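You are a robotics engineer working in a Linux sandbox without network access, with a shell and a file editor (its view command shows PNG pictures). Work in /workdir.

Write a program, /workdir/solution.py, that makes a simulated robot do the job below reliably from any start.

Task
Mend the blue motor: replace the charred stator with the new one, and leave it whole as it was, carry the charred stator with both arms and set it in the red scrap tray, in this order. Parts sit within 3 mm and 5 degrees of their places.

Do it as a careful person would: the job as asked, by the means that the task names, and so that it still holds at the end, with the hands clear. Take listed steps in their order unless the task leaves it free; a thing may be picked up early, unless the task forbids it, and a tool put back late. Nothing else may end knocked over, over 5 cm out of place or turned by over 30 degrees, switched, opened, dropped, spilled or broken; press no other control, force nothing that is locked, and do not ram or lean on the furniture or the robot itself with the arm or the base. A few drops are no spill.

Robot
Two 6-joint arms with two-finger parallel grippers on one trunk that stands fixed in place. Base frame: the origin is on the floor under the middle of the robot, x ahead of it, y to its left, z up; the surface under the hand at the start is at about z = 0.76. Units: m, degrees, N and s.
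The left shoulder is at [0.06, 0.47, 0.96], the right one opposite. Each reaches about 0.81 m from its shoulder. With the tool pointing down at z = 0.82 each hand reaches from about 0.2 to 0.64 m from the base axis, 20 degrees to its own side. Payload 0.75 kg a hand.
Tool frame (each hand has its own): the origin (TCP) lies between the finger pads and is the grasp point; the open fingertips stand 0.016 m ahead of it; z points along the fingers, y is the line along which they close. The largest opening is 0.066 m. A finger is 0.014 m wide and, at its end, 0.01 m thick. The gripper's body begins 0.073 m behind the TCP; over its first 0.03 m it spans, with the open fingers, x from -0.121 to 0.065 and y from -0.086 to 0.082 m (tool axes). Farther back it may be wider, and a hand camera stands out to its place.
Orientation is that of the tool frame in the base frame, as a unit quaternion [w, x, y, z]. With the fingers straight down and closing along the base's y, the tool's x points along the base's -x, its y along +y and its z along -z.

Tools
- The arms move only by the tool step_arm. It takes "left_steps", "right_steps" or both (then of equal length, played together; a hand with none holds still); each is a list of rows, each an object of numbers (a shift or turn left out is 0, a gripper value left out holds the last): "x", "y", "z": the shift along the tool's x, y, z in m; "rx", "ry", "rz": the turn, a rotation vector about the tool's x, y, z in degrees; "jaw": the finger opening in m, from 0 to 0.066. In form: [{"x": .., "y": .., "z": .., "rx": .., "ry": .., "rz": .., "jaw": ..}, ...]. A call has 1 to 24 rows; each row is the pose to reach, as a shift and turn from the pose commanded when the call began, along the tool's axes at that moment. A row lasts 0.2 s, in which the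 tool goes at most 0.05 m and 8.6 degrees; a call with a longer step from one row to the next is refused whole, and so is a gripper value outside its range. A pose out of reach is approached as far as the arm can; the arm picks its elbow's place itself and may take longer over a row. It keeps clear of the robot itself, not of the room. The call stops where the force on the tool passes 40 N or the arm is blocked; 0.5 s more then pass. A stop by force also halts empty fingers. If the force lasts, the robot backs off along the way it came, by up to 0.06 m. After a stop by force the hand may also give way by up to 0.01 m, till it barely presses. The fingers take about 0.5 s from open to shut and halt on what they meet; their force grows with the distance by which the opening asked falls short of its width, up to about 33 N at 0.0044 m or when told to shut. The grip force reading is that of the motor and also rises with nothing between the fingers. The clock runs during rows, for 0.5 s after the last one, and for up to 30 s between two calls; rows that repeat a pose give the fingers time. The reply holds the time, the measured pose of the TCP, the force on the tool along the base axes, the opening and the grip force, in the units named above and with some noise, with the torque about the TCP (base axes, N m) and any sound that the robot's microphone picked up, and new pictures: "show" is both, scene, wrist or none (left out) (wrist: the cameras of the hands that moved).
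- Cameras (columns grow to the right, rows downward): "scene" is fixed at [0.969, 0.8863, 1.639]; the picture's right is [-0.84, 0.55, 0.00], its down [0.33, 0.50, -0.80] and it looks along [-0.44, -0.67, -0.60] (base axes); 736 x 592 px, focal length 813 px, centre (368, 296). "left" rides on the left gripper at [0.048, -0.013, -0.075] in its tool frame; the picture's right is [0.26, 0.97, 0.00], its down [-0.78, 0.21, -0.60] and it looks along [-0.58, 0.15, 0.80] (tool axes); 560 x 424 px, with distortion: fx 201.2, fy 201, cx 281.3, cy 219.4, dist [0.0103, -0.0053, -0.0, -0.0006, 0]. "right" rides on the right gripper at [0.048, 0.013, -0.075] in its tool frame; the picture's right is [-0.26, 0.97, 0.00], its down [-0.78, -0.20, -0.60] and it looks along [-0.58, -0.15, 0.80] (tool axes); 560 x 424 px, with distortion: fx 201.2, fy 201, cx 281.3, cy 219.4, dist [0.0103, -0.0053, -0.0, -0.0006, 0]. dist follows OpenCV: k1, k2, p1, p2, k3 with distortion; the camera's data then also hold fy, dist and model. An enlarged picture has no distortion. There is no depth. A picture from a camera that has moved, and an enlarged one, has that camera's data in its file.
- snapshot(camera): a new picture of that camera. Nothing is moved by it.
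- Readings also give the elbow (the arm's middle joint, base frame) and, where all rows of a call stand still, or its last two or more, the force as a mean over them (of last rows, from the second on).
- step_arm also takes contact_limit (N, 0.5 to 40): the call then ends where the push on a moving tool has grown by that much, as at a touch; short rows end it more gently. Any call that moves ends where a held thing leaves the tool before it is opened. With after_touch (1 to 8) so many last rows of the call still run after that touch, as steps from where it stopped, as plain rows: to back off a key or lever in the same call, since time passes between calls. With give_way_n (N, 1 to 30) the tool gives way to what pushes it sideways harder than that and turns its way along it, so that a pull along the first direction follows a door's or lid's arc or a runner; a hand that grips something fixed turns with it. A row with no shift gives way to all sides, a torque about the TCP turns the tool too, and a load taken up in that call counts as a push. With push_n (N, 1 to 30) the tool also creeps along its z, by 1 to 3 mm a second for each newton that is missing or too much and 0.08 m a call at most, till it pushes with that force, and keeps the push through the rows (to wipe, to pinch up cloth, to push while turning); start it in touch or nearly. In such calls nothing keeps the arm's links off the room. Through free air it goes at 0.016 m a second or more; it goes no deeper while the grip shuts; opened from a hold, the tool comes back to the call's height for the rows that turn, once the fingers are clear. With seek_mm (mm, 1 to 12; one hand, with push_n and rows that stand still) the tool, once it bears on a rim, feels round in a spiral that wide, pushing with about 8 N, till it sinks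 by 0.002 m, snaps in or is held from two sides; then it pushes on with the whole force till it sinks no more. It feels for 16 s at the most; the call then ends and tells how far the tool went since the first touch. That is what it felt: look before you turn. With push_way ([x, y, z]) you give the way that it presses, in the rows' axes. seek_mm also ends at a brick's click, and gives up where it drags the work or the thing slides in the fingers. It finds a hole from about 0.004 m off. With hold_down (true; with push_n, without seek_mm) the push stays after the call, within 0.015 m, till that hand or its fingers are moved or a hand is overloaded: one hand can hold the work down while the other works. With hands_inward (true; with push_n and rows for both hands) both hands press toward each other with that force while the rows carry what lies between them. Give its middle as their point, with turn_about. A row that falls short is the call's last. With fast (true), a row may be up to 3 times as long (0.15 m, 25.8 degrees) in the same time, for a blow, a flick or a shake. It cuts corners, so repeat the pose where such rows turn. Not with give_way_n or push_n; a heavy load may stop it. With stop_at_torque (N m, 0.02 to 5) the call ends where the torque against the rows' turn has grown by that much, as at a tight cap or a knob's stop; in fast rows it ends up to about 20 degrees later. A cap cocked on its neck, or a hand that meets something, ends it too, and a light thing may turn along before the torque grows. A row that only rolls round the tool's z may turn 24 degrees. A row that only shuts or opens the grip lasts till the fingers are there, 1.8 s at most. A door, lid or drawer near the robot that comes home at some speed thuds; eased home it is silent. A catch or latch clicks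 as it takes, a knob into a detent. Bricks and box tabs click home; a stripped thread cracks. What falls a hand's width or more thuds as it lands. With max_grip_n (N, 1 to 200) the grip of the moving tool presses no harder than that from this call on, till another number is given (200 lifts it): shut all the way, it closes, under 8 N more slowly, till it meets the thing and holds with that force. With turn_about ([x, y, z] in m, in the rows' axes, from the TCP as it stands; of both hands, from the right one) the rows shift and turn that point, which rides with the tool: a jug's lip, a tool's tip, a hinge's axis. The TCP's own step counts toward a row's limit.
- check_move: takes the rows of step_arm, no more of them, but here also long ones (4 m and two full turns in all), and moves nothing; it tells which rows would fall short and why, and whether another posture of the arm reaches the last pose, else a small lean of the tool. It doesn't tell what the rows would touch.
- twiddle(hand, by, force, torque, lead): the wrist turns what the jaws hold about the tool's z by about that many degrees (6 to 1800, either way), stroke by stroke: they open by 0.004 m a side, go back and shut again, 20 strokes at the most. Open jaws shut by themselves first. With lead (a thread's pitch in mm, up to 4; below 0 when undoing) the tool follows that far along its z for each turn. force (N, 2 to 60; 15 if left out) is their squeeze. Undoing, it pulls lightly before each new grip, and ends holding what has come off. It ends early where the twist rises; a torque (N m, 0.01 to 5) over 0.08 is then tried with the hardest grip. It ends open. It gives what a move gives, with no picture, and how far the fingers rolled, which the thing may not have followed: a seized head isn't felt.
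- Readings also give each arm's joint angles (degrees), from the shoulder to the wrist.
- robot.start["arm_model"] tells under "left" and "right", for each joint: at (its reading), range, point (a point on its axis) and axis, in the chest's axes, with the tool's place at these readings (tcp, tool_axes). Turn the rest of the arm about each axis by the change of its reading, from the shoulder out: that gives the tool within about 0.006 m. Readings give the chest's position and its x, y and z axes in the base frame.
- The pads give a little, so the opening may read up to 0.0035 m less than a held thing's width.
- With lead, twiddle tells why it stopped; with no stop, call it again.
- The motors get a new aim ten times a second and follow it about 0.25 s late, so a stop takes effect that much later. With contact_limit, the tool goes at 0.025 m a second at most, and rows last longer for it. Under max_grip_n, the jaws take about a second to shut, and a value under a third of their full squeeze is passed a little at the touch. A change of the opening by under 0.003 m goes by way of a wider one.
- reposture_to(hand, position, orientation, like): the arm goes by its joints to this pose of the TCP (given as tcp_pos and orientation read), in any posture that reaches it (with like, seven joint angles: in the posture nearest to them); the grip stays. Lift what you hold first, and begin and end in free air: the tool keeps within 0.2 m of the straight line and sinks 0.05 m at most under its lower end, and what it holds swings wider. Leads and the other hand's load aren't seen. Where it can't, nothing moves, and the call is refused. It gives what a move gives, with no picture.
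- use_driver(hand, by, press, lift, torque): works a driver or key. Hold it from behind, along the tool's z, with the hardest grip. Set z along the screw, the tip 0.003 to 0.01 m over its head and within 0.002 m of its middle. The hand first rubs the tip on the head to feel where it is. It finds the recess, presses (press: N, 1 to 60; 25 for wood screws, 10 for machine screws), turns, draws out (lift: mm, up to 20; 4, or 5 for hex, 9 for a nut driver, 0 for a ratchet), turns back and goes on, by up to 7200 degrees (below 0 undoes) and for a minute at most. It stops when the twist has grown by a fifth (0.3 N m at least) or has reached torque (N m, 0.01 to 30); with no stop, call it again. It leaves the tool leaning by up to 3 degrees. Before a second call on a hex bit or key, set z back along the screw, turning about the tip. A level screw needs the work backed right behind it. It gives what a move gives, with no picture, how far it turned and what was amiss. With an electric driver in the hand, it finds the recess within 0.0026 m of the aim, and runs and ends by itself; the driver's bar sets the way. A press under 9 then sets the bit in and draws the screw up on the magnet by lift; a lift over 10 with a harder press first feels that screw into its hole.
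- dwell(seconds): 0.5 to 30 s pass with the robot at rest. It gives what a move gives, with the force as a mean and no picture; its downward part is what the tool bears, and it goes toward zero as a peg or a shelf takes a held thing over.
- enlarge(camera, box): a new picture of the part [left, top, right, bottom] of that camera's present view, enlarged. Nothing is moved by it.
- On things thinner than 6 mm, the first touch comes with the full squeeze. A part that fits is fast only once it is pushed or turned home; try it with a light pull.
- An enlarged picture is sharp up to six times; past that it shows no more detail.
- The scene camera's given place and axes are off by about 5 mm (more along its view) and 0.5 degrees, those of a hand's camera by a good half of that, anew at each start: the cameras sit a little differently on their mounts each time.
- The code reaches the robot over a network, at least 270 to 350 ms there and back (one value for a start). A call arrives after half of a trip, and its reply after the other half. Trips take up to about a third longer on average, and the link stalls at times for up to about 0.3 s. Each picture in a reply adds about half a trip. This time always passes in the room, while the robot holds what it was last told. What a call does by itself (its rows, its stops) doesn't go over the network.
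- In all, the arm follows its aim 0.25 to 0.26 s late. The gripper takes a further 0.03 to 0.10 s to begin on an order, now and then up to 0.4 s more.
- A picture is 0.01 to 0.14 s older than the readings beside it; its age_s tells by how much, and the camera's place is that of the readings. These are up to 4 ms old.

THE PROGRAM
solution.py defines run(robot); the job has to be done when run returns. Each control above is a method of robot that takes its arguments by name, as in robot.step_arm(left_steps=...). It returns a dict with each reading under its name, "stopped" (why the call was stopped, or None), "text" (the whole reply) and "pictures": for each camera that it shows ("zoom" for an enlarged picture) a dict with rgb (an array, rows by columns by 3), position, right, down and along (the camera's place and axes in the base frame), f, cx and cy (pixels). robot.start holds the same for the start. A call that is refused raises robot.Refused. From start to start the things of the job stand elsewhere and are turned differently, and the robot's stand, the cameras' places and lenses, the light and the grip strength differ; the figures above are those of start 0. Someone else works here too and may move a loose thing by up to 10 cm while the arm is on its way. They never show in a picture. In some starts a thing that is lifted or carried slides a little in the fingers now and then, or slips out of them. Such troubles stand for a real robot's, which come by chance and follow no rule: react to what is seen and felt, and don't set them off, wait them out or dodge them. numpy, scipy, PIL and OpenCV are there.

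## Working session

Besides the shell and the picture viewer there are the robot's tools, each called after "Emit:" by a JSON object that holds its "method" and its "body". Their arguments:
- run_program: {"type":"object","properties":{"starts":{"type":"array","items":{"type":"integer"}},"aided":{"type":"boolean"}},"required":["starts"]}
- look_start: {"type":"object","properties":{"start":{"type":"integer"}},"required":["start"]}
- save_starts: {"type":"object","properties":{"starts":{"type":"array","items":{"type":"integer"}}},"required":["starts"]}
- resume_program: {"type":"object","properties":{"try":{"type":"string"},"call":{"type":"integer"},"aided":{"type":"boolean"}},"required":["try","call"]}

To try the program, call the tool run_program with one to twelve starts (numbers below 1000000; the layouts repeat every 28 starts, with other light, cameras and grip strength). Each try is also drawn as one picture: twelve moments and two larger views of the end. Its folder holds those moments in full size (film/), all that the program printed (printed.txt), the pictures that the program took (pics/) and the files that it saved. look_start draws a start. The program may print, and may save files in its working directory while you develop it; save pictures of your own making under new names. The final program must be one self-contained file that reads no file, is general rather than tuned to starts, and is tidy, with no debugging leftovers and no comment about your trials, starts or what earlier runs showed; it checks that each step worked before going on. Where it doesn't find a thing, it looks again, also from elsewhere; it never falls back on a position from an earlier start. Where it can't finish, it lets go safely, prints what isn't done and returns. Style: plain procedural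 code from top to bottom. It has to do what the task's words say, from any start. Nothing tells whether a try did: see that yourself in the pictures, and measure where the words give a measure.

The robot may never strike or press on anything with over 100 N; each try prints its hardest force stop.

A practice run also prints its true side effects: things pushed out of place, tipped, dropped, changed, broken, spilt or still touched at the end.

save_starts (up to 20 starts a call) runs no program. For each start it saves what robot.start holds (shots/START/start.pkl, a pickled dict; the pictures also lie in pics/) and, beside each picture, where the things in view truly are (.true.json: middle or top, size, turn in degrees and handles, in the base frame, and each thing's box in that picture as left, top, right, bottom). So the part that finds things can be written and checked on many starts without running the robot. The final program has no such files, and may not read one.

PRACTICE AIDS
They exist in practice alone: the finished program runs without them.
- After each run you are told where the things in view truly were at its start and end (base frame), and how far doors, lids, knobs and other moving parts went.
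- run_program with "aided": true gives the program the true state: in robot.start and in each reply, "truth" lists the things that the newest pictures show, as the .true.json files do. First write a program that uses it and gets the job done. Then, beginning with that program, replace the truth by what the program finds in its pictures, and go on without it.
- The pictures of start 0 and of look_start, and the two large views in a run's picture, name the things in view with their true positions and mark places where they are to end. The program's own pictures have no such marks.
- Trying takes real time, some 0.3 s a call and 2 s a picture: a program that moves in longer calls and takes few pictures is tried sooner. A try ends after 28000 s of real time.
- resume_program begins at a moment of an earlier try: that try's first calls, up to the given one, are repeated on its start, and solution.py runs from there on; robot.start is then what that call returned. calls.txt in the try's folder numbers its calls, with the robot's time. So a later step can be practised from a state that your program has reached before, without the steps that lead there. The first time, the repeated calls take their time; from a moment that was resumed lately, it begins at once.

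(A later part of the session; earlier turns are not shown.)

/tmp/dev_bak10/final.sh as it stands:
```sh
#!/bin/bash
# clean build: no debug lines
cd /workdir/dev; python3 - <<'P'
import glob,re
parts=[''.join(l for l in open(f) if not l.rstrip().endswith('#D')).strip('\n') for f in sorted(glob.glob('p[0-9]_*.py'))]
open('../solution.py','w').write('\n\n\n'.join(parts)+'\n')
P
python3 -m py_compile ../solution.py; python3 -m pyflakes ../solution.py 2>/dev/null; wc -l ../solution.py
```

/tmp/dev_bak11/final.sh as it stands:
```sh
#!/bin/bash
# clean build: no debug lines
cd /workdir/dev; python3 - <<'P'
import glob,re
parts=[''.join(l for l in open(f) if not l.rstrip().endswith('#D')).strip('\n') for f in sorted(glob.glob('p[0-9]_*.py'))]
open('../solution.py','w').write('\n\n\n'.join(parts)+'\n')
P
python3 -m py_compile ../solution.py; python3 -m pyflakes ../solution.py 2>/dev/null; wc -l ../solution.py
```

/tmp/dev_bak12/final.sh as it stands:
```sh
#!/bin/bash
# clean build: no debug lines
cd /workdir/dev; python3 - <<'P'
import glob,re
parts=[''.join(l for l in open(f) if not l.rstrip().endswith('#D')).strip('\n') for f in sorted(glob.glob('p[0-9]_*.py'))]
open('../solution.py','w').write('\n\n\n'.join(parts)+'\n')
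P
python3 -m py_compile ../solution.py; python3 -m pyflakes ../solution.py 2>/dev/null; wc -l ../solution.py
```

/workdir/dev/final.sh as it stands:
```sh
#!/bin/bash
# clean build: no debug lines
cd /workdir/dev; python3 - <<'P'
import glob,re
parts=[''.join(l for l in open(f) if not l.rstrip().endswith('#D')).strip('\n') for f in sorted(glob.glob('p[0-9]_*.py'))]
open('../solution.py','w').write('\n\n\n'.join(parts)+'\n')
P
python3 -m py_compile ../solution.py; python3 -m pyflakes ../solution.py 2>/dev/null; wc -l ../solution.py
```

```bash
cd /workdir; dev/final.sh; awk 'length>120' solution.py; grep -nE '#D|log_|rep\(|mark\(|show\(|TRUTH|truth|open\(' solution.py; diff /tmp/solution_074.py solution.py; cp solution.py /tmp/solution_078.py
```

```text
1672 ../solution.py
1052c1052,1053
< # holds it; for a stator the hands' wrist angles and how far apart they are, for the cover the hand's turn.
---
> # holds it; for a stator the hands' wrist angles, how far apart they are and their spacing as they gripped it, for the
> # cover the hand's turn.
1085c1086
<     grip = at_height(point, min(point[2], tool(holder)[0][2] + 0.037))
---
>     grip = at_height(point, min(point[2], tool(holder)[0][2] + load["spacing"] - 0.002))
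1130c1131,1132
<                          name=name, hands=BOTH, upper=upper, offset=middle(BOTH) - foot, width=0.011, apart=apart())
---
>                          name=name, hands=BOTH, upper=upper, offset=middle(BOTH) - foot, width=0.011,
>                          apart=apart(), spacing=abs(apart()))
1492a1495,1497
>     if gap(cover[0], SHOULDER[hand]) > 0.57:       # too far out to be lifted
>         relax(robot, [hand])
>         slide(robot, hand, flat(spot("cover") - cover[0]), 0, 0.01)
```

Emit:
{"method": "run_program", "body": {"starts": [636,637,638,639,640,641,642,643,644,645,646,647]}}

```text
start 636: the program ran to its end; ended at 867 s after 498 calls; force stops 0; side effects: none; picture: runs/078_start636/film.png
truly, at the start (base frame, m): blue fan bottom cover middle [0.562, -0.219, 0.778], turned -88.0 degrees; new stator middle [0.531, -0.028, 0.853], turned -84.0 degrees; blue fan top cover middle [0.562, -0.219, 0.818], turned -88.0 degrees; charred stator middle [0.562, -0.219, 0.837], turned -88.0 degrees; scrap top [0.57, 0.224, 0.764], turned -91.0 degrees; stator rest middle [0.531, -0.028, 0.775], turned -84.0 degrees; red scrap tray middle [0.57, 0.224, 0.777], turned -91.0 degrees; wire brush middle [0.735, 0.12, 0.78], turned 87.0 degrees
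truly, at the end (base frame, m): blue fan bottom cover middle [0.562, -0.216, 0.778], turned -88.0 degrees; new stator middle [0.562, -0.216, 0.837], turned -88.0 degrees; blue fan top cover middle [0.562, -0.216, 0.818], turned -89.0 degrees; charred stator middle [0.558, 0.193, 0.836], turned -69.0 degrees; scrap top [0.57, 0.217, 0.764], turned -91.0 degrees; red scrap tray middle [0.57, 0.217, 0.777], turned -91.0 degrees
truly, parts that move: tare key slides from 0 (shut) to 2 (open) mm: -0 at the start, -0 to -0 on the way, -0 at the end; turn counter turns from 0 (shut) to 360 (open) degrees: 0 at the start, 0 to 0 on the way, 0 at the end
The motor is mended and the charred stator is in the tray.

start 637: the program ran to its end; ended at 886 s after 500 calls; force stops 0; side effects: none; picture: runs/078_start637/film.png
truly, at the start (base frame, m): blue fan bottom cover middle [0.561, -0.223, 0.778], turned -89.0 degrees; new stator middle [0.557, -0.002, 0.853], turned -98.0 degrees; blue fan top cover middle [0.561, -0.223, 0.818], turned -89.0 degrees; charred stator middle [0.561, -0.223, 0.837], turned -89.0 degrees; scrap top [0.585, 0.238, 0.764], turned -88.0 degrees; stator rest middle [0.557, -0.002, 0.775], turned -98.0 degrees; red scrap tray middle [0.585, 0.238, 0.777], turned -88.0 degrees; wire brush middle [0.735, 0.12, 0.78], turned 87.0 degrees
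truly, at the end (base frame, m): blue fan bottom cover middle [0.565, -0.223, 0.778], turned -92.0 degrees; new stator middle [0.565, -0.223, 0.837], turned -93.0 degrees; blue fan top cover middle [0.565, -0.223, 0.818], turned -91.0 degrees; charred stator middle [0.579, 0.23, 0.836], turned -65.0 degrees; scrap top [0.589, 0.252, 0.764], turned -87.0 degrees; red scrap tray middle [0.589, 0.252, 0.777], turned -87.0 degrees
truly, parts that move: tare key slides from 0 (shut) to 2 (open) mm: -0 at the start, -0 to -0 on the way, -0 at the end; turn counter turns from 0 (shut) to 360 (open) degrees: 0 at the start, 0 to 0 on the way, 0 at the end
The motor is mended and the charred stator is in the tray.

start 638: the program ran to its end; ended at 806 s after 436 calls; force stops 0; side effects: none; picture: runs/078_start638/film.png
truly, at the start (base frame, m): blue fan bottom cover middle [0.511, -0.199, 0.778], turned -94.0 degrees; new stator middle [0.508, 0.046, 0.853], turned -112.0 degrees; blue fan top cover middle [0.511, -0.199, 0.818], turned -94.0 degrees; charred stator middle [0.511, -0.199, 0.837], turned -94.0 degrees; scrap top [0.541, 0.29, 0.764], turned -86.0 degrees; stator rest middle [0.508, 0.046, 0.775], turned -112.0 degrees; red scrap tray middle [0.541, 0.29, 0.777], turned -86.0 degrees; wire brush middle [0.685, 0.17, 0.78], turned 87.0 degrees
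truly, at the end (base frame, m): blue fan bottom cover middle [0.513, -0.196, 0.778], turned -93.0 degrees; new stator middle [0.514, -0.196, 0.837], turned -95.0 degrees; blue fan top cover middle [0.513, -0.196, 0.818], turned -94.0 degrees; charred stator middle [0.531, 0.262, 0.836], turned -70.0 degrees; scrap top [0.539, 0.287, 0.764], turned -86.0 degrees; red scrap tray middle [0.539, 0.287, 0.777], turned -86.0 degrees; stator rest middle [0.514, 0.044, 0.775], turned -106.0 degrees
truly, parts that move: tare key slides from 0 (shut) to 2 (open) mm: -0 at the start, -0 to -0 on the way, -0 at the end; turn counter turns from 0 (shut) to 360 (open) degrees: 0 at the start, 0 to 0 on the way, 0 at the end; combination pliers handle turns from 0 (shut) to 32 (open) degrees: 0 at the start, 0 to 0 on the way, 0 at the end
The motor is mended and the charred stator is in the tray.

start 639: the program ran to its end; ended at 1033 s after 577 calls; force stops 0; side effects: none; picture: runs/078_start639/film.png
truly, at the start (base frame, m): blue fan bottom cover middle [0.537, -0.216, 0.778], turned -91.0 degrees; new stator middle [0.585, 0.0, 0.853], turned -89.0 degrees; blue fan top cover middle [0.537, -0.216, 0.818], turned -91.0 degrees; charred stator middle [0.537, -0.216, 0.837], turned -91.0 degrees; scrap top [0.552, 0.241, 0.764], turned -91.0 degrees; stator rest middle [0.585, 0.0, 0.775], turned -89.0 degrees; red scrap tray middle [0.552, 0.241, 0.777], turned -91.0 degrees; wire brush middle [0.735, 0.12, 0.78], turned 87.0 degrees
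truly, at the end (base frame, m): blue fan bottom cover middle [0.539, -0.217, 0.778], turned -93.0 degrees; new stator middle [0.539, -0.216, 0.837], turned -92.0 degrees; blue fan top cover middle [0.539, -0.217, 0.818], turned -92.0 degrees; charred stator middle [0.541, 0.219, 0.836], turned -65.0 degrees; scrap top [0.551, 0.24, 0.764], turned -90.0 degrees; red scrap tray middle [0.551, 0.24, 0.777], turned -90.0 degrees
truly, parts that move: tare key slides from 0 (shut) to 2 (open) mm: -0 at the start, -0 to -0 on the way, -0 at the end; combination pliers handle turns from 0 (shut) to 32 (open) degrees: 0 at the start, 0 to 0 on the way, 0 at the end; turn counter turns from 0 (shut) to 360 (open) degrees: 0 at the start, 0 to 0 on the way, 0 at the end
Trouble: the charred stator doesn't come up
Trouble: the right hand doesn't see the cover
The motor is mended and the charred stator is in the tray.

start 640: the program ran to its end; ended at 823 s after 470 calls; force stops 0; side effects: none; picture: runs/078_start640/film.png
truly, at the start (base frame, m): blue fan bottom cover middle [0.503, -0.196, 0.778], turned -97.0 degrees; new stator middle [0.511, 0.019, 0.853], turned -111.0 degrees; blue fan top cover middle [0.503, -0.196, 0.818], turned -97.0 degrees; charred stator middle [0.503, -0.196, 0.837], turned -97.0 degrees; scrap top [0.51, 0.254, 0.764], turned -94.0 degrees; stator rest middle [0.511, 0.019, 0.775], turned -111.0 degrees; red scrap tray middle [0.51, 0.254, 0.777], turned -94.0 degrees; wire brush middle [0.685, 0.17, 0.78], turned 87.0 degrees
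truly, at the end (base frame, m): blue fan bottom cover middle [0.504, -0.194, 0.778], turned -99.0 degrees; new stator middle [0.503, -0.195, 0.837], turned -99.0 degrees; blue fan top cover middle [0.504, -0.194, 0.818], turned -98.0 degrees; charred stator middle [0.498, 0.225, 0.836], turned -76.0 degrees; scrap top [0.509, 0.25, 0.764], turned -95.0 degrees; red scrap tray middle [0.509, 0.25, 0.777], turned -95.0 degrees
truly, parts that move: tare key slides from 0 (shut) to 2 (open) mm: -0 at the start, -0 to -0 on the way, -0 at the end; turn counter turns from 0 (shut) to 360 (open) degrees: 0 at the start, 0 to 0 on the way, 0 at the end; combination pliers handle turns from 0 (shut) to 32 (open) degrees: 0 at the start, 0 to 0 on the way, 0 at the end
The motor is mended and the charred stator is in the tray.

start 641: the program ran to its end; ended at 856 s after 477 calls; force stops 1, the hardest at 40 N; side effects: none; picture: runs/078_start641/film.png
truly, at the start (base frame, m): blue fan bottom cover middle [0.501, -0.182, 0.778], turned -81.0 degrees; new stator middle [0.529, 0.039, 0.853], turned -78.0 degrees; blue fan top cover middle [0.501, -0.182, 0.818], turned -81.0 degrees; charred stator middle [0.501, -0.182, 0.837], turned -81.0 degrees; scrap top [0.54, 0.283, 0.764], turned -98.0 degrees; stator rest middle [0.529, 0.039, 0.775], turned -78.0 degrees; grey fan top cover middle [0.758, -0.378, 0.833], turned 130.0 degrees; grey fan stator middle [0.758, -0.378, 0.853], turned 130.0 degrees; red scrap tray middle [0.54, 0.283, 0.777], turned -98.0 degrees; grey fan bottom cover middle [0.758, -0.378, 0.794], turned 130.0 degrees; tare key middle [0.704, -0.142, 0.781], slid to -0.0 (shut 0.0, open 0.002); notebook middle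 [0.79, -0.341, 0.768], turned 50.0 degrees; wire brush middle [0.685, 0.17, 0.78], turned 87.0 degrees
truly, at the end (base frame, m): blue fan bottom cover middle [0.508, -0.194, 0.778], turned -81.0 degrees; new stator middle [0.508, -0.194, 0.837], turned -80.0 degrees; blue fan top cover middle [0.508, -0.194, 0.818], turned -80.0 degrees; charred stator middle [0.526, 0.257, 0.836], turned -71.0 degrees; scrap top [0.537, 0.278, 0.764], turned -98.0 degrees; red scrap tray middle [0.537, 0.278, 0.777], turned -98.0 degrees
truly, parts that move: tare key slides from 0 (shut) to 2 (open) mm: -0 at the start, -0 to -0 on the way, -0 at the end; turn counter turns from 0 (shut) to 360 (open) degrees: 0 at the start, 0 to 0 on the way, 0 at the end; combination pliers handle turns from 0 (shut) to 32 (open) degrees: 0 at the start, 0 to 0 on the way, 0 at the end
Trouble: the cover slipped out of the fingers
The motor is mended and the charred stator is in the tray.

start 642: the program ran to its end; ended at 852 s after 484 calls; force stops 0; side effects: none; picture: runs/078_start642/film.png
truly, at the start (base frame, m): blue fan bottom cover middle [0.509, -0.202, 0.778], turned -95.0 degrees; new stator middle [0.528, 0.018, 0.853], turned -56.0 degrees; blue fan top cover middle [0.509, -0.202, 0.818], turned -95.0 degrees; charred stator middle [0.509, -0.202, 0.837], turned -95.0 degrees; scrap top [0.538, 0.263, 0.764], turned -85.0 degrees; stator rest middle [0.528, 0.018, 0.775], turned -56.0 degrees; red scrap tray middle [0.538, 0.263, 0.777], turned -85.0 degrees; wire brush middle [0.685, 0.17, 0.78], turned 87.0 degrees; tare key middle [0.704, -0.142, 0.781], slid to -0.0 (shut 0.0, open 0.002)
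truly, at the end (base frame, m): blue fan bottom cover middle [0.508, -0.197, 0.778], turned -97.0 degrees; new stator middle [0.507, -0.197, 0.837], turned -97.0 degrees; blue fan top cover middle [0.507, -0.197, 0.818], turned -96.0 degrees; charred stator middle [0.528, 0.236, 0.836], turned -72.0 degrees; scrap top [0.536, 0.261, 0.764], turned -86.0 degrees; red scrap tray middle [0.536, 0.261, 0.777], turned -86.0 degrees
truly, parts that move: tare key slides from 0 (shut) to 2 (open) mm: -0 at the start, -0 to -0 on the way, -0 at the end; turn counter turns from 0 (shut) to 360 (open) degrees: 0 at the start, 0 to 0 on the way, 0 at the end
The motor is mended and the charred stator is in the tray.

start 643: the program ran to its end; ended at 828 s after 445 calls; force stops 0; side effects: none; picture: runs/078_start643/film.png
truly, at the start (base frame, m): blue fan bottom cover middle [0.497, -0.254, 0.778], turned -94.0 degrees; new stator middle [0.463, -0.056, 0.853], turned -88.0 degrees; blue fan top cover middle [0.497, -0.254, 0.818], turned -94.0 degrees; charred stator middle [0.497, -0.254, 0.837], turned -94.0 degrees; scrap top [0.53, 0.188, 0.764], turned -102.0 degrees; stator rest middle [0.463, -0.056, 0.775], turned -88.0 degrees; red scrap tray middle [0.53, 0.188, 0.777], turned -102.0 degrees; tare key middle [0.704, -0.242, 0.781], slid to -0.0 (shut 0.0, open 0.002)
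truly, at the end (base frame, m): blue fan bottom cover middle [0.495, -0.251, 0.778], turned -96.0 degrees; new stator middle [0.495, -0.251, 0.837], turned -96.0 degrees; blue fan top cover middle [0.495, -0.251, 0.818], turned -96.0 degrees; charred stator middle [0.511, 0.162, 0.836], turned -83.0 degrees; scrap top [0.526, 0.181, 0.764], turned -104.0 degrees; red scrap tray middle [0.526, 0.181, 0.777], turned -104.0 degrees; stator rest middle [0.472, -0.05, 0.775], turned -80.0 degrees
truly, parts that move: tare key slides from 0 (shut) to 2 (open) mm: -0 at the start, -0 to -0 on the way, -0 at the end
The motor is mended and the charred stator is in the tray.

start 644: the program ran to its end; ended at 825 s after 458 calls; force stops 0; side effects: none; picture: runs/078_start644/film.png
truly, at the start (base frame, m): blue fan bottom cover middle [0.511, -0.281, 0.778], turned -90.0 degrees; new stator middle [0.509, 0.032, 0.853], turned -55.0 degrees; blue fan top cover middle [0.511, -0.281, 0.818], turned -90.0 degrees; charred stator middle [0.511, -0.281, 0.837], turned -90.0 degrees; scrap top [0.544, 0.28, 0.764], turned -85.0 degrees; stator rest middle [0.509, 0.032, 0.775], turned -55.0 degrees; red scrap tray middle [0.544, 0.28, 0.777], turned -85.0 degrees; wire brush middle [0.685, 0.17, 0.78], turned 87.0 degrees
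truly, at the end (base frame, m): blue fan bottom cover middle [0.513, -0.281, 0.778], turned -89.0 degrees; new stator middle [0.513, -0.281, 0.837], turned -89.0 degrees; blue fan top cover middle [0.513, -0.281, 0.818], turned -90.0 degrees; charred stator middle [0.532, 0.259, 0.836], turned -60.0 degrees; scrap top [0.542, 0.283, 0.764], turned -85.0 degrees; red scrap tray middle [0.542, 0.283, 0.777], turned -85.0 degrees
truly, parts that move: tare key slides from 0 (shut) to 2 (open) mm: -0 at the start, -0 to -0 on the way, -0 at the end; turn counter turns from 0 (shut) to 360 (open) degrees: 0 at the start, 0 to 0 on the way, 0 at the end
Trouble: the right hand doesn't see the cover
The motor is mended and the charred stator is in the tray.

start 645: the program ran to its end; ended at 810 s after 469 calls; force stops 0; side effects: none; picture: runs/078_start645/film.png
truly, at the start (base frame, m): blue fan bottom cover middle [0.521, -0.183, 0.778], turned -88.0 degrees; new stator middle [0.529, 0.028, 0.853], turned -81.0 degrees; blue fan top cover middle [0.521, -0.183, 0.818], turned -88.0 degrees; charred stator middle [0.521, -0.183, 0.837], turned -88.0 degrees; scrap top [0.508, 0.23, 0.764], turned -91.0 degrees; stator rest middle [0.529, 0.028, 0.775], turned -81.0 degrees; red scrap tray middle [0.508, 0.23, 0.777], turned -91.0 degrees; wire brush middle [0.685, 0.17, 0.78], turned 87.0 degrees
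truly, at the end (base frame, m): blue fan bottom cover middle [0.526, -0.186, 0.778], turned -90.0 degrees; new stator middle [0.526, -0.186, 0.837], turned -89.0 degrees; blue fan top cover middle [0.526, -0.186, 0.818], turned -90.0 degrees; charred stator middle [0.498, 0.204, 0.836], turned -62.0 degrees; scrap top [0.507, 0.229, 0.764], turned -91.0 degrees; red scrap tray middle [0.507, 0.229, 0.777], turned -91.0 degrees
truly, parts that move: tare key slides from 0 (shut) to 2 (open) mm: -0 at the start, -0 to -0 on the way, -0 at the end; turn counter turns from 0 (shut) to 360 (open) degrees: 0 at the start, 0 to 0 on the way, 0 at the end
The motor is mended and the charred stator is in the tray.

start 646: the program ran to its end; ended at 835 s after 450 calls; force stops 0; side effects: none; picture: runs/078_start646/film.png
truly, at the start (base frame, m): blue fan bottom cover middle [0.478, -0.226, 0.778], turned -97.0 degrees; new stator middle [0.502, 0.013, 0.853], turned -82.0 degrees; blue fan top cover middle [0.478, -0.226, 0.818], turned -97.0 degrees; charred stator middle [0.478, -0.226, 0.837], turned -97.0 degrees; scrap top [0.528, 0.29, 0.764], turned -88.0 degrees; stator rest middle [0.502, 0.013, 0.775], turned -82.0 degrees; red scrap tray middle [0.528, 0.29, 0.777], turned -88.0 degrees; wire brush middle [0.685, 0.17, 0.78], turned 87.0 degrees
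truly, at the end (base frame, m): blue fan bottom cover middle [0.475, -0.223, 0.778], turned -98.0 degrees; new stator middle [0.475, -0.223, 0.837], turned -97.0 degrees; blue fan top cover middle [0.475, -0.223, 0.818], turned -97.0 degrees; charred stator middle [0.517, 0.26, 0.836], turned -70.0 degrees; red scrap tray middle [0.524, 0.283, 0.777], turned -88.0 degrees
truly, parts that move: tare key slides from 0 (shut) to 2 (open) mm: -0 at the start, -0 to -0 on the way, -0 at the end; turn counter turns from 0 (shut) to 360 (open) degrees: 0 at the start, 0 to 0 on the way, 0 at the end; combination pliers handle turns from 0 (shut) to 32 (open) degrees: 0 at the start, 0 to 0 on the way, 0 at the end
Trouble: the right hand doesn't see the cover
The motor is mended and the charred stator is in the tray.

start 647: the program ran to its end; ended at 887 s after 479 calls; force stops 0; side effects: none; picture: runs/078_start647/film.png
truly, at the start (base frame, m): blue fan bottom cover middle [0.486, -0.246, 0.778], turned -73.0 degrees; new stator middle [0.515, -0.017, 0.853], turned -97.0 degrees; blue fan top cover middle [0.486, -0.246, 0.818], turned -73.0 degrees; charred stator middle [0.486, -0.246, 0.837], turned -73.0 degrees; scrap top [0.519, 0.297, 0.764], turned -97.0 degrees; stator rest middle [0.515, -0.017, 0.775], turned -97.0 degrees; red scrap tray middle [0.519, 0.297, 0.777], turned -97.0 degrees; wire brush middle [0.685, 0.17, 0.78], turned 87.0 degrees
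truly, at the end (base frame, m): blue fan bottom cover middle [0.488, -0.249, 0.778], turned -75.0 degrees; new stator middle [0.488, -0.249, 0.837], turned -75.0 degrees; blue fan top cover middle [0.488, -0.249, 0.818], turned -77.0 degrees; charred stator middle [0.507, 0.269, 0.836], turned -53.0 degrees; scrap top [0.519, 0.292, 0.764], turned -97.0 degrees; red scrap tray middle [0.519, 0.292, 0.777], turned -97.0 degrees
truly, parts that move: tare key slides from 0 (shut) to 2 (open) mm: -0 at the start, -0 to -0 on the way, -0 at the end; turn counter turns from 0 (shut) to 360 (open) degrees: 0 at the start, 0 to 0 on the way, 0 at the end; combination pliers handle turns from 0 (shut) to 32 (open) degrees: 0 at the start, 0 to 0 on the way, 0 at the end
Trouble: the right hand doesn't see the cover
The motor is mended and the charred stator is in the tray.
```

View /workdir/runs/078_start641/film.png

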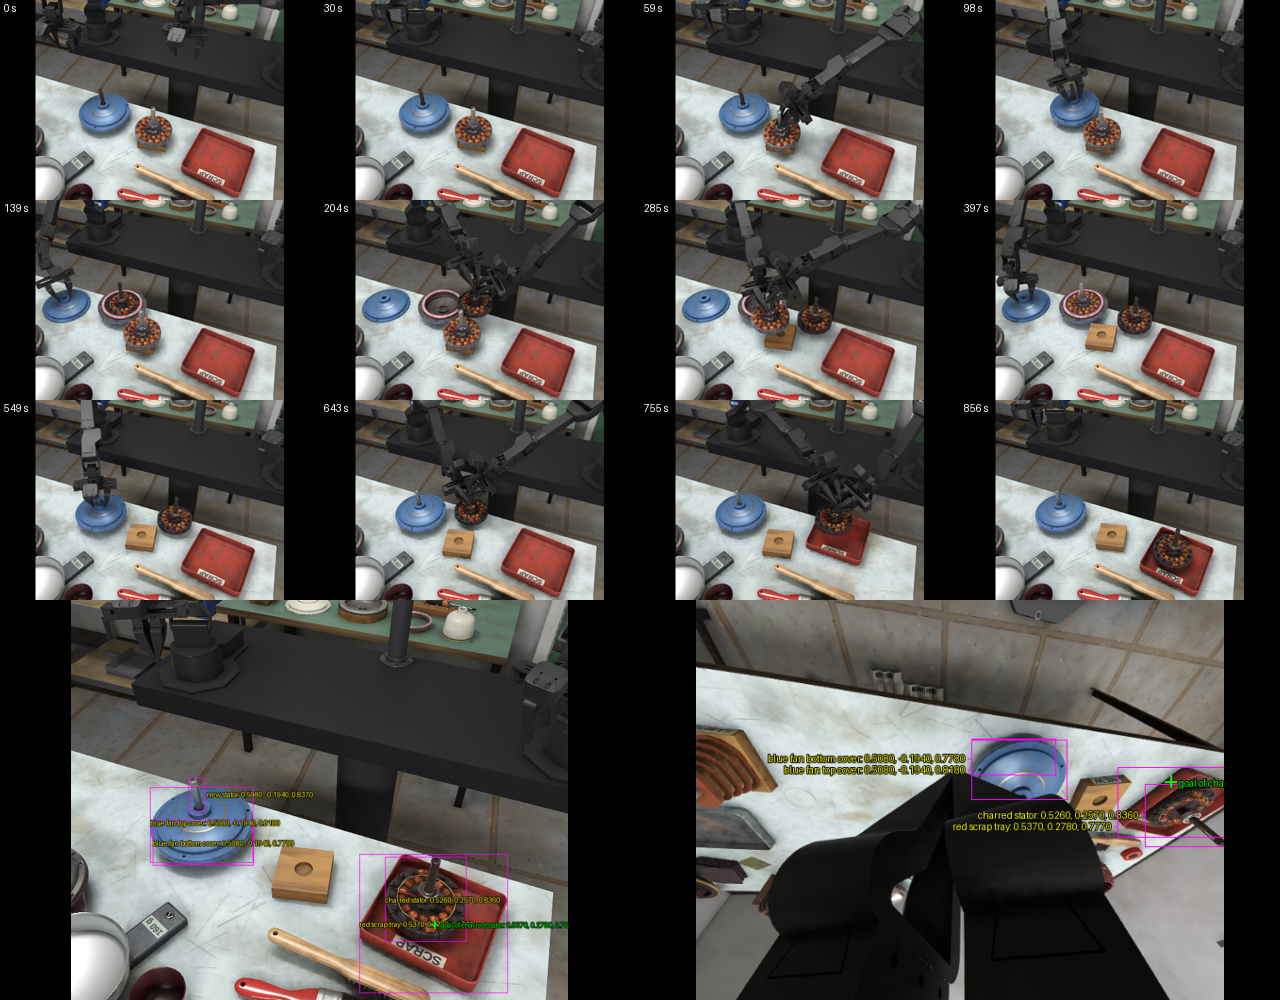

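View /workdir/runs/078_start639/film.png

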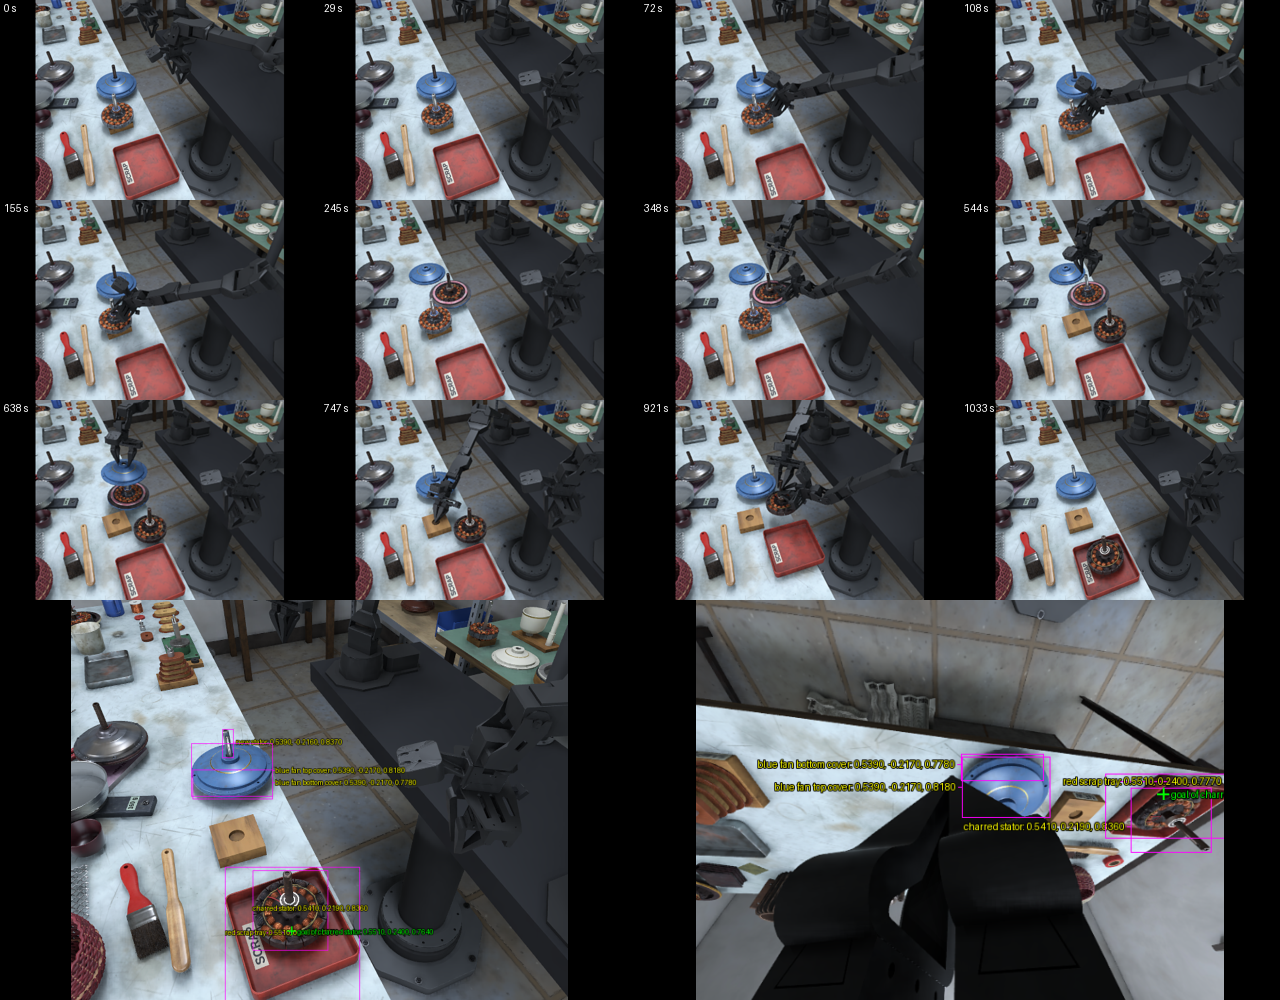

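Emit:
{"method": "run_program", "body": {"starts": [648,649,650,651,652,653,654,656,657,658,660,661]}}

```text
start 648: the program ran to its end; ended at 833 s after 485 calls; force stops 1, the hardest at 40 N; side effects: none; picture: runs/079_start648/film.png
truly, at the start (base frame, m): blue fan bottom cover middle [0.502, -0.203, 0.778], turned -94.0 degrees; new stator middle [0.524, 0.006, 0.853], turned -78.0 degrees; blue fan top cover middle [0.502, -0.203, 0.818], turned -94.0 degrees; charred stator middle [0.502, -0.203, 0.837], turned -94.0 degrees; scrap top [0.528, 0.239, 0.764], turned -78.0 degrees; stator rest middle [0.524, 0.006, 0.775], turned -78.0 degrees; red scrap tray middle [0.528, 0.239, 0.777], turned -78.0 degrees; wire brush middle [0.685, 0.17, 0.78], turned 87.0 degrees; grey fan top cover middle [0.758, -0.378, 0.833], turned 130.0 degrees; grey fan stator middle [0.758, -0.378, 0.853], turned 130.0 degrees
truly, at the end (base frame, m): blue fan bottom cover middle [0.51, -0.211, 0.778], turned -97.0 degrees; new stator middle [0.509, -0.211, 0.837], turned -96.0 degrees; blue fan top cover middle [0.51, -0.211, 0.818], turned -96.0 degrees; charred stator middle [0.523, 0.208, 0.836], turned -65.0 degrees; scrap top [0.525, 0.232, 0.764], turned -78.0 degrees; red scrap tray middle [0.525, 0.232, 0.777], turned -78.0 degrees
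truly, parts that move: tare key slides from 0 (shut) to 2 (open) mm: -0 at the start, -0 to -0 on the way, -0 at the end; turn counter turns from 0 (shut) to 360 (open) degrees: 0 at the start, 0 to 0 on the way, 0 at the end; combination pliers handle turns from 0 (shut) to 32 (open) degrees: 0 at the start, 0 to 0 on the way, 0 at the end
Trouble: the cover slipped out of the fingers
The motor is mended and the charred stator is in the tray.

start 649: the program ran to its end; ended at 854 s after 473 calls; force stops 0; side effects: none; picture: runs/079_start649/film.png
truly, at the start (base frame, m): blue fan bottom cover middle [0.517, -0.2, 0.778], turned -95.0 degrees; new stator middle [0.549, 0.011, 0.853], turned -93.0 degrees; blue fan top cover middle [0.517, -0.2, 0.818], turned -95.0 degrees; charred stator middle [0.517, -0.2, 0.837], turned -95.0 degrees; scrap top [0.58, 0.221, 0.764], turned -95.0 degrees; stator rest middle [0.549, 0.011, 0.775], turned -93.0 degrees; black cone middle [0.51, -0.88, 0.778], turned -90.0 degrees; cone holder middle [0.54, -0.88, 0.768], turned 0.0 degrees; sample former set middle [0.59, -0.785, 0.823], turned -90.0 degrees; brass thumb nut middle [0.57, -0.88, 0.783], turned -90.0 degrees; red scrap tray middle [0.58, 0.221, 0.777], turned -95.0 degrees
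truly, at the end (base frame, m): blue fan bottom cover middle [0.522, -0.208, 0.778], turned -95.0 degrees; new stator middle [0.522, -0.208, 0.837], turned -95.0 degrees; blue fan top cover middle [0.522, -0.208, 0.818], turned -96.0 degrees; charred stator middle [0.571, 0.199, 0.836], turned -69.0 degrees; scrap top [0.584, 0.22, 0.764], turned -94.0 degrees; red scrap tray middle [0.584, 0.22, 0.777], turned -94.0 degrees
truly, parts that move: tare key slides from 0 (shut) to 2 (open) mm: -0 at the start, -0 to -0 on the way, -0 at the end; turn counter turns from 0 (shut) to 360 (open) degrees: 0 at the start, 0 to 0 on the way, 0 at the end
The motor is mended and the charred stator is in the tray.

start 650: the program ran to its end; ended at 877 s after 498 calls; force stops 0; side effects: none; picture: runs/079_start650/film.png
truly, at the start (base frame, m): blue fan bottom cover middle [0.508, -0.211, 0.778], turned -95.0 degrees; new stator middle [0.51, 0.016, 0.853], turned -128.0 degrees; blue fan top cover middle [0.508, -0.211, 0.818], turned -95.0 degrees; charred stator middle [0.508, -0.211, 0.837], turned -95.0 degrees; scrap top [0.547, 0.282, 0.764], turned -91.0 degrees; stator rest middle [0.51, 0.016, 0.775], turned -128.0 degrees; red scrap tray middle [0.547, 0.282, 0.777], turned -91.0 degrees; wire brush middle [0.685, 0.17, 0.78], turned 87.0 degrees
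truly, at the end (base frame, m): blue fan bottom cover middle [0.507, -0.206, 0.778], turned -96.0 degrees; new stator middle [0.506, -0.206, 0.837], turned -96.0 degrees; blue fan top cover middle [0.507, -0.206, 0.818], turned -96.0 degrees; charred stator middle [0.535, 0.259, 0.836], turned -72.0 degrees; scrap top [0.543, 0.28, 0.764], turned -91.0 degrees; red scrap tray middle [0.543, 0.28, 0.777], turned -91.0 degrees
truly, parts that move: tare key slides from 0 (shut) to 2 (open) mm: -0 at the start, -0 to -0 on the way, -0 at the end; turn counter turns from 0 (shut) to 360 (open) degrees: 0 at the start, 0 to 0 on the way, 0 at the end
The motor is mended and the charred stator is in the tray.

start 651: the program ran to its end; ended at 850 s after 476 calls; force stops 0; side effects: none; picture: runs/079_start651/film.png
truly, at the start (base frame, m): blue fan bottom cover middle [0.49, -0.181, 0.778], turned -71.0 degrees; new stator middle [0.526, 0.032, 0.853], turned -88.0 degrees; blue fan top cover middle [0.49, -0.181, 0.818], turned -71.0 degrees; charred stator middle [0.49, -0.181, 0.837], turned -71.0 degrees; scrap top [0.52, 0.256, 0.764], turned -95.0 degrees; stator rest middle [0.526, 0.032, 0.775], turned -88.0 degrees; red scrap tray middle [0.52, 0.256, 0.777], turned -95.0 degrees; wire brush middle [0.685, 0.17, 0.78], turned 87.0 degrees; tare key middle [0.704, -0.142, 0.781], slid to -0.0 (shut 0.0, open 0.002)
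truly, at the end (base frame, m): blue fan bottom cover middle [0.502, -0.204, 0.778], turned -74.0 degrees; new stator middle [0.502, -0.204, 0.837], turned -73.0 degrees; blue fan top cover middle [0.502, -0.204, 0.818], turned -74.0 degrees; charred stator middle [0.51, 0.228, 0.836], turned -53.0 degrees; scrap top [0.517, 0.251, 0.764], turned -96.0 degrees; red scrap tray middle [0.517, 0.251, 0.777], turned -96.0 degrees
truly, parts that move: tare key slides from 0 (shut) to 2 (open) mm: -0 at the start, -0 to -0 on the way, -0 at the end; turn counter turns from 0 (shut) to 360 (open) degrees: 0 at the start, 0 to 0 on the way, 0 at the end; combination pliers handle turns from 0 (shut) to 32 (open) degrees: 0 at the start, 0 to 0 on the way, 0 at the end
The motor is mended and the charred stator is in the tray.

start 652: the program ran to its end; ended at 913 s after 496 calls; force stops 0; side effects: none; picture: runs/079_start652/film.png
truly, at the start (base frame, m): blue fan bottom cover middle [0.558, -0.193, 0.778], turned -92.0 degrees; new stator middle [0.571, -0.004, 0.853], turned -91.0 degrees; blue fan top cover middle [0.558, -0.193, 0.818], turned -92.0 degrees; charred stator middle [0.558, -0.193, 0.837], turned -92.0 degrees; scrap top [0.581, 0.194, 0.764], turned -82.0 degrees; stator rest middle [0.571, -0.004, 0.775], turned -91.0 degrees; red scrap tray middle [0.581, 0.194, 0.777], turned -82.0 degrees
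truly, at the end (base frame, m): blue fan bottom cover middle [0.556, -0.188, 0.778], turned -91.0 degrees; new stator middle [0.556, -0.188, 0.837], turned -92.0 degrees; blue fan top cover middle [0.556, -0.188, 0.818], turned -93.0 degrees; charred stator middle [0.58, 0.17, 0.836], turned -62.0 degrees; scrap top [0.586, 0.193, 0.764], turned -80.0 degrees; red scrap tray middle [0.586, 0.193, 0.777], turned -80.0 degrees
truly, parts that move: tare key slides from 0 (shut) to 2 (open) mm: -0 at the start, -0 to -0 on the way, -0 at the end; turn counter turns from 0 (shut) to 360 (open) degrees: 0 at the start, 0 to 0 on the way, 0 at the end
The motor is mended and the charred stator is in the tray.

start 653: the program ran to its end; ended at 1028 s after 577 calls; force stops 0; side effects: none; picture: runs/079_start653/film.png
truly, at the start (base frame, m): blue fan bottom cover middle [0.534, -0.257, 0.778], turned -98.0 degrees; new stator middle [0.577, -0.058, 0.853], turned -91.0 degrees; blue fan top cover middle [0.534, -0.257, 0.818], turned -98.0 degrees; charred stator middle [0.534, -0.257, 0.837], turned -98.0 degrees; scrap top [0.589, 0.173, 0.764], turned -92.0 degrees; stator rest middle [0.578, -0.058, 0.775], turned -91.0 degrees; red scrap tray middle [0.589, 0.173, 0.777], turned -92.0 degrees; wire brush middle [0.735, 0.07, 0.78], turned 87.0 degrees
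truly, at the end (base frame, m): blue fan bottom cover middle [0.533, -0.253, 0.778], turned -100.0 degrees; new stator middle [0.532, -0.253, 0.837], turned -100.0 degrees; blue fan top cover middle [0.533, -0.253, 0.818], turned -100.0 degrees; charred stator middle [0.583, 0.147, 0.836], turned -69.0 degrees; scrap top [0.592, 0.171, 0.764], turned -90.0 degrees; red scrap tray middle [0.592, 0.171, 0.777], turned -90.0 degrees
truly, parts that move: tare key slides from 0 (shut) to 2 (open) mm: -0 at the start, -0 to -0 on the way, -0 at the end; turn counter turns from 0 (shut) to 360 (open) degrees: 0 at the start, 0 to 0 on the way, 0 at the end
Trouble: the cover slipped out of the fingers
The motor is mended and the charred stator is in the tray.

start 654: the program ran to its end; ended at 857 s after 481 calls; force stops 0; side effects: none; picture: runs/079_start654/film.png
truly, at the start (base frame, m): blue fan bottom cover middle [0.551, -0.234, 0.778], turned -95.0 degrees; new stator middle [0.53, 0.024, 0.853], turned -94.0 degrees; blue fan top cover middle [0.551, -0.234, 0.818], turned -95.0 degrees; charred stator middle [0.551, -0.234, 0.837], turned -95.0 degrees; scrap top [0.592, 0.274, 0.764], turned -88.0 degrees; stator rest middle [0.53, 0.024, 0.775], turned -94.0 degrees; tare key middle [0.754, -0.142, 0.781], slid to -0.0 (shut 0.0, open 0.002)
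truly, at the end (base frame, m): blue fan bottom cover middle [0.55, -0.23, 0.778], turned -102.0 degrees; new stator middle [0.55, -0.23, 0.837], turned -103.0 degrees; blue fan top cover middle [0.55, -0.23, 0.818], turned -100.0 degrees; charred stator middle [0.582, 0.259, 0.836], turned -67.0 degrees; scrap top [0.593, 0.281, 0.764], turned -86.0 degrees; red scrap tray middle [0.593, 0.281, 0.777], turned -86.0 degrees
truly, parts that move: tare key slides from 0 (shut) to 2 (open) mm: -0 at the start, -0 to -0 on the way, -0 at the end; turn counter turns from 0 (shut) to 360 (open) degrees: 0 at the start, 0 to 0 on the way, 0 at the end
Trouble: the charred stator has been moved
The motor is mended and the charred stator is in the tray.

start 656: the program ran to its end; ended at 855 s after 457 calls; force stops 0; side effects: none; picture: runs/079_start656/film.png
truly, at the start (base frame, m): blue fan bottom cover middle [0.497, -0.227, 0.778], turned -87.0 degrees; new stator middle [0.506, 0.002, 0.853], turned -98.0 degrees; blue fan top cover middle [0.497, -0.227, 0.818], turned -87.0 degrees; charred stator middle [0.497, -0.227, 0.837], turned -87.0 degrees; scrap top [0.515, 0.277, 0.764], turned -82.0 degrees; stator rest middle [0.506, 0.002, 0.775], turned -98.0 degrees; red scrap tray middle [0.515, 0.277, 0.777], turned -82.0 degrees; grey fan top cover middle [0.758, -0.378, 0.833], turned 130.0 degrees; grey fan stator middle [0.758, -0.378, 0.853], turned 130.0 degrees; grey fan bottom cover middle [0.758, -0.378, 0.794], turned 130.0 degrees; tare key middle [0.704, -0.142, 0.781], slid to -0.0 (shut 0.0, open 0.002); wire brush middle [0.685, 0.17, 0.78], turned 87.0 degrees; notebook middle [0.79, -0.341, 0.768], turned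 50.0 degrees
truly, at the end (base frame, m): blue fan bottom cover middle [0.493, -0.225, 0.778], turned -87.0 degrees; new stator middle [0.493, -0.226, 0.837], turned -88.0 degrees; blue fan top cover middle [0.493, -0.225, 0.818], turned -87.0 degrees; charred stator middle [0.507, 0.246, 0.836], turned -57.0 degrees; scrap top [0.513, 0.271, 0.764], turned -83.0 degrees; red scrap tray middle [0.513, 0.271, 0.777], turned -83.0 degrees
truly, parts that move: tare key slides from 0 (shut) to 2 (open) mm: -0 at the start, -0 to -0 on the way, -0 at the end; turn counter turns from 0 (shut) to 360 (open) degrees: 0 at the start, 0 to 0 on the way, 0 at the end
The motor is mended and the charred stator is in the tray.

start 657: the program ran to its end; ended at 823 s after 447 calls; force stops 0; side effects: none; picture: runs/079_start657/film.png
truly, at the start (base frame, m): blue fan bottom cover middle [0.502, -0.195, 0.778], turned -98.0 degrees; new stator middle [0.548, 0.026, 0.853], turned -96.0 degrees; blue fan top cover middle [0.502, -0.195, 0.818], turned -98.0 degrees; charred stator middle [0.502, -0.195, 0.837], turned -98.0 degrees; scrap top [0.548, 0.297, 0.764], turned -90.0 degrees; stator rest middle [0.548, 0.026, 0.775], turned -96.0 degrees; red scrap tray middle [0.548, 0.297, 0.777], turned -90.0 degrees
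truly, at the end (base frame, m): blue fan bottom cover middle [0.508, -0.205, 0.778], turned -99.0 degrees; new stator middle [0.508, -0.205, 0.837], turned -100.0 degrees; blue fan top cover middle [0.508, -0.205, 0.818], turned -99.0 degrees; charred stator middle [0.533, 0.264, 0.836], turned -71.0 degrees; scrap top [0.544, 0.289, 0.764], turned -91.0 degrees; red scrap tray middle [0.544, 0.289, 0.777], turned -91.0 degrees
truly, parts that move: tare key slides from 0 (shut) to 2 (open) mm: -0 at the start, -0 to -0 on the way, -0 at the end; turn counter turns from 0 (shut) to 360 (open) degrees: 0 at the start, 0 to 0 on the way, 0 at the end; combination pliers handle turns from 0 (shut) to 32 (open) degrees: 0 at the start, 0 to 0 on the way, 0 at the end
The motor is mended and the charred stator is in the tray.

start 658: the program ran to its end; ended at 914 s after 493 calls; force stops 0; side effects: none; picture: runs/079_start658/film.png
truly, at the start (base frame, m): blue fan bottom cover middle [0.566, -0.216, 0.778], turned -90.0 degrees; new stator middle [0.536, 0.012, 0.853], turned -92.0 degrees; blue fan top cover middle [0.566, -0.216, 0.818], turned -90.0 degrees; charred stator middle [0.566, -0.216, 0.837], turned -90.0 degrees; scrap top [0.564, 0.222, 0.764], turned -90.0 degrees; stator rest middle [0.536, 0.012, 0.775], turned -92.0 degrees; red scrap tray middle [0.564, 0.222, 0.777], turned -90.0 degrees; wire brush middle [0.735, 0.12, 0.78], turned 87.0 degrees
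truly, at the end (base frame, m): blue fan bottom cover middle [0.567, -0.218, 0.778], turned -91.0 degrees; new stator middle [0.567, -0.218, 0.837], turned -92.0 degrees; blue fan top cover middle [0.567, -0.218, 0.818], turned -91.0 degrees; charred stator middle [0.551, 0.191, 0.836], turned -69.0 degrees; scrap top [0.561, 0.216, 0.764], turned -91.0 degrees; red scrap tray middle [0.561, 0.216, 0.777], turned -91.0 degrees
truly, parts that move: tare key slides from 0 (shut) to 2 (open) mm: -0 at the start, -0 to -0 on the way, -0 at the end; turn counter turns from 0 (shut) to 360 (open) degrees: 0 at the start, 0 to 0 on the way, 0 at the end; combination pliers handle turns from 0 (shut) to 32 (open) degrees: 0 at the start, 0 to 0 on the way, 0 at the end
The motor is mended and the charred stator is in the tray.

start 660: the program ran to its end; ended at 992 s after 550 calls; force stops 1, the hardest at 40 N; side effects: none; picture: runs/079_start660/film.png
truly, at the start (base frame, m): blue fan bottom cover middle [0.585, -0.268, 0.778], turned -109.0 degrees; new stator middle [0.571, -0.017, 0.853], turned -76.0 degrees; blue fan top cover middle [0.585, -0.268, 0.818], turned -109.0 degrees; charred stator middle [0.585, -0.268, 0.837], turned -109.0 degrees; scrap top [0.615, 0.275, 0.764], turned -92.0 degrees; stator rest middle [0.571, -0.017, 0.775], turned -76.0 degrees; red scrap tray middle [0.615, 0.275, 0.777], turned -92.0 degrees
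truly, at the end (base frame, m): blue fan bottom cover middle [0.584, -0.267, 0.778], turned -112.0 degrees; new stator middle [0.584, -0.267, 0.837], turned -111.0 degrees; blue fan top cover middle [0.584, -0.267, 0.818], turned -112.0 degrees; charred stator middle [0.607, 0.247, 0.836], turned -92.0 degrees; scrap top [0.616, 0.27, 0.764], turned -92.0 degrees; red scrap tray middle [0.616, 0.27, 0.777], turned -92.0 degrees
truly, parts that move: tare key slides from 0 (shut) to 2 (open) mm: -0 at the start, -0 to -0 on the way, -0 at the end; turn counter turns from 0 (shut) to 360 (open) degrees: 0 at the start, 0 to 0 on the way, 0 at the end; combination pliers handle turns from 0 (shut) to 32 (open) degrees: 0 at the start, 0 to 0 on the way, 0 at the end
Trouble: the right hand doesn't see the cover
The motor is mended and the charred stator is in the tray.

start 661: the program ran to its end; ended at 848 s after 484 calls; force stops 1, the hardest at 42 N; side effects: none; picture: runs/079_start661/film.png
truly, at the start (base frame, m): blue fan bottom cover middle [0.56, -0.219, 0.778], turned -89.0 degrees; new stator middle [0.558, -0.013, 0.853], turned -81.0 degrees; blue fan top cover middle [0.56, -0.219, 0.818], turned -89.0 degrees; charred stator middle [0.559, -0.219, 0.837], turned -89.0 degrees; scrap top [0.572, 0.24, 0.764], turned -86.0 degrees; stator rest middle [0.558, -0.013, 0.775], turned -81.0 degrees; red scrap tray middle [0.572, 0.24, 0.777], turned -86.0 degrees; tare key middle [0.754, -0.192, 0.781], slid to -0.0 (shut 0.0, open 0.002); grey fan top cover middle [0.808, -0.428, 0.833], turned 130.0 degrees; grey fan stator middle [0.808, -0.428, 0.853], turned 130.0 degrees; grey fan bottom cover middle [0.808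, -0.428, 0.794], turned 130.0 degrees
truly, at the end (base frame, m): blue fan bottom cover middle [0.565, -0.223, 0.778], turned -92.0 degrees; new stator middle [0.565, -0.223, 0.837], turned -91.0 degrees; blue fan top cover middle [0.565, -0.223, 0.818], turned -91.0 degrees; charred stator middle [0.565, 0.209, 0.836], turned -63.0 degrees; scrap top [0.574, 0.232, 0.764], turned -85.0 degrees; red scrap tray middle [0.574, 0.232, 0.777], turned -85.0 degrees
truly, parts that move: tare key slides from 0 (shut) to 2 (open) mm: -0 at the start, -0 to -0 on the way, -0 at the end; turn counter turns from 0 (shut) to 360 (open) degrees: 0 at the start, 0 to 0 on the way, 0 at the end; combination pliers handle turns from 0 (shut) to 32 (open) degrees: 0 at the start, 0 to 0 on the way, 0 at the end
Trouble: a hand met something (stopped in row 3 (left hand): the force on the tool passed its limit at 42 N (the readings are from after the stop); the commanded pose is now the measured one)
The motor is mended and the charred stator is in the tray.
```

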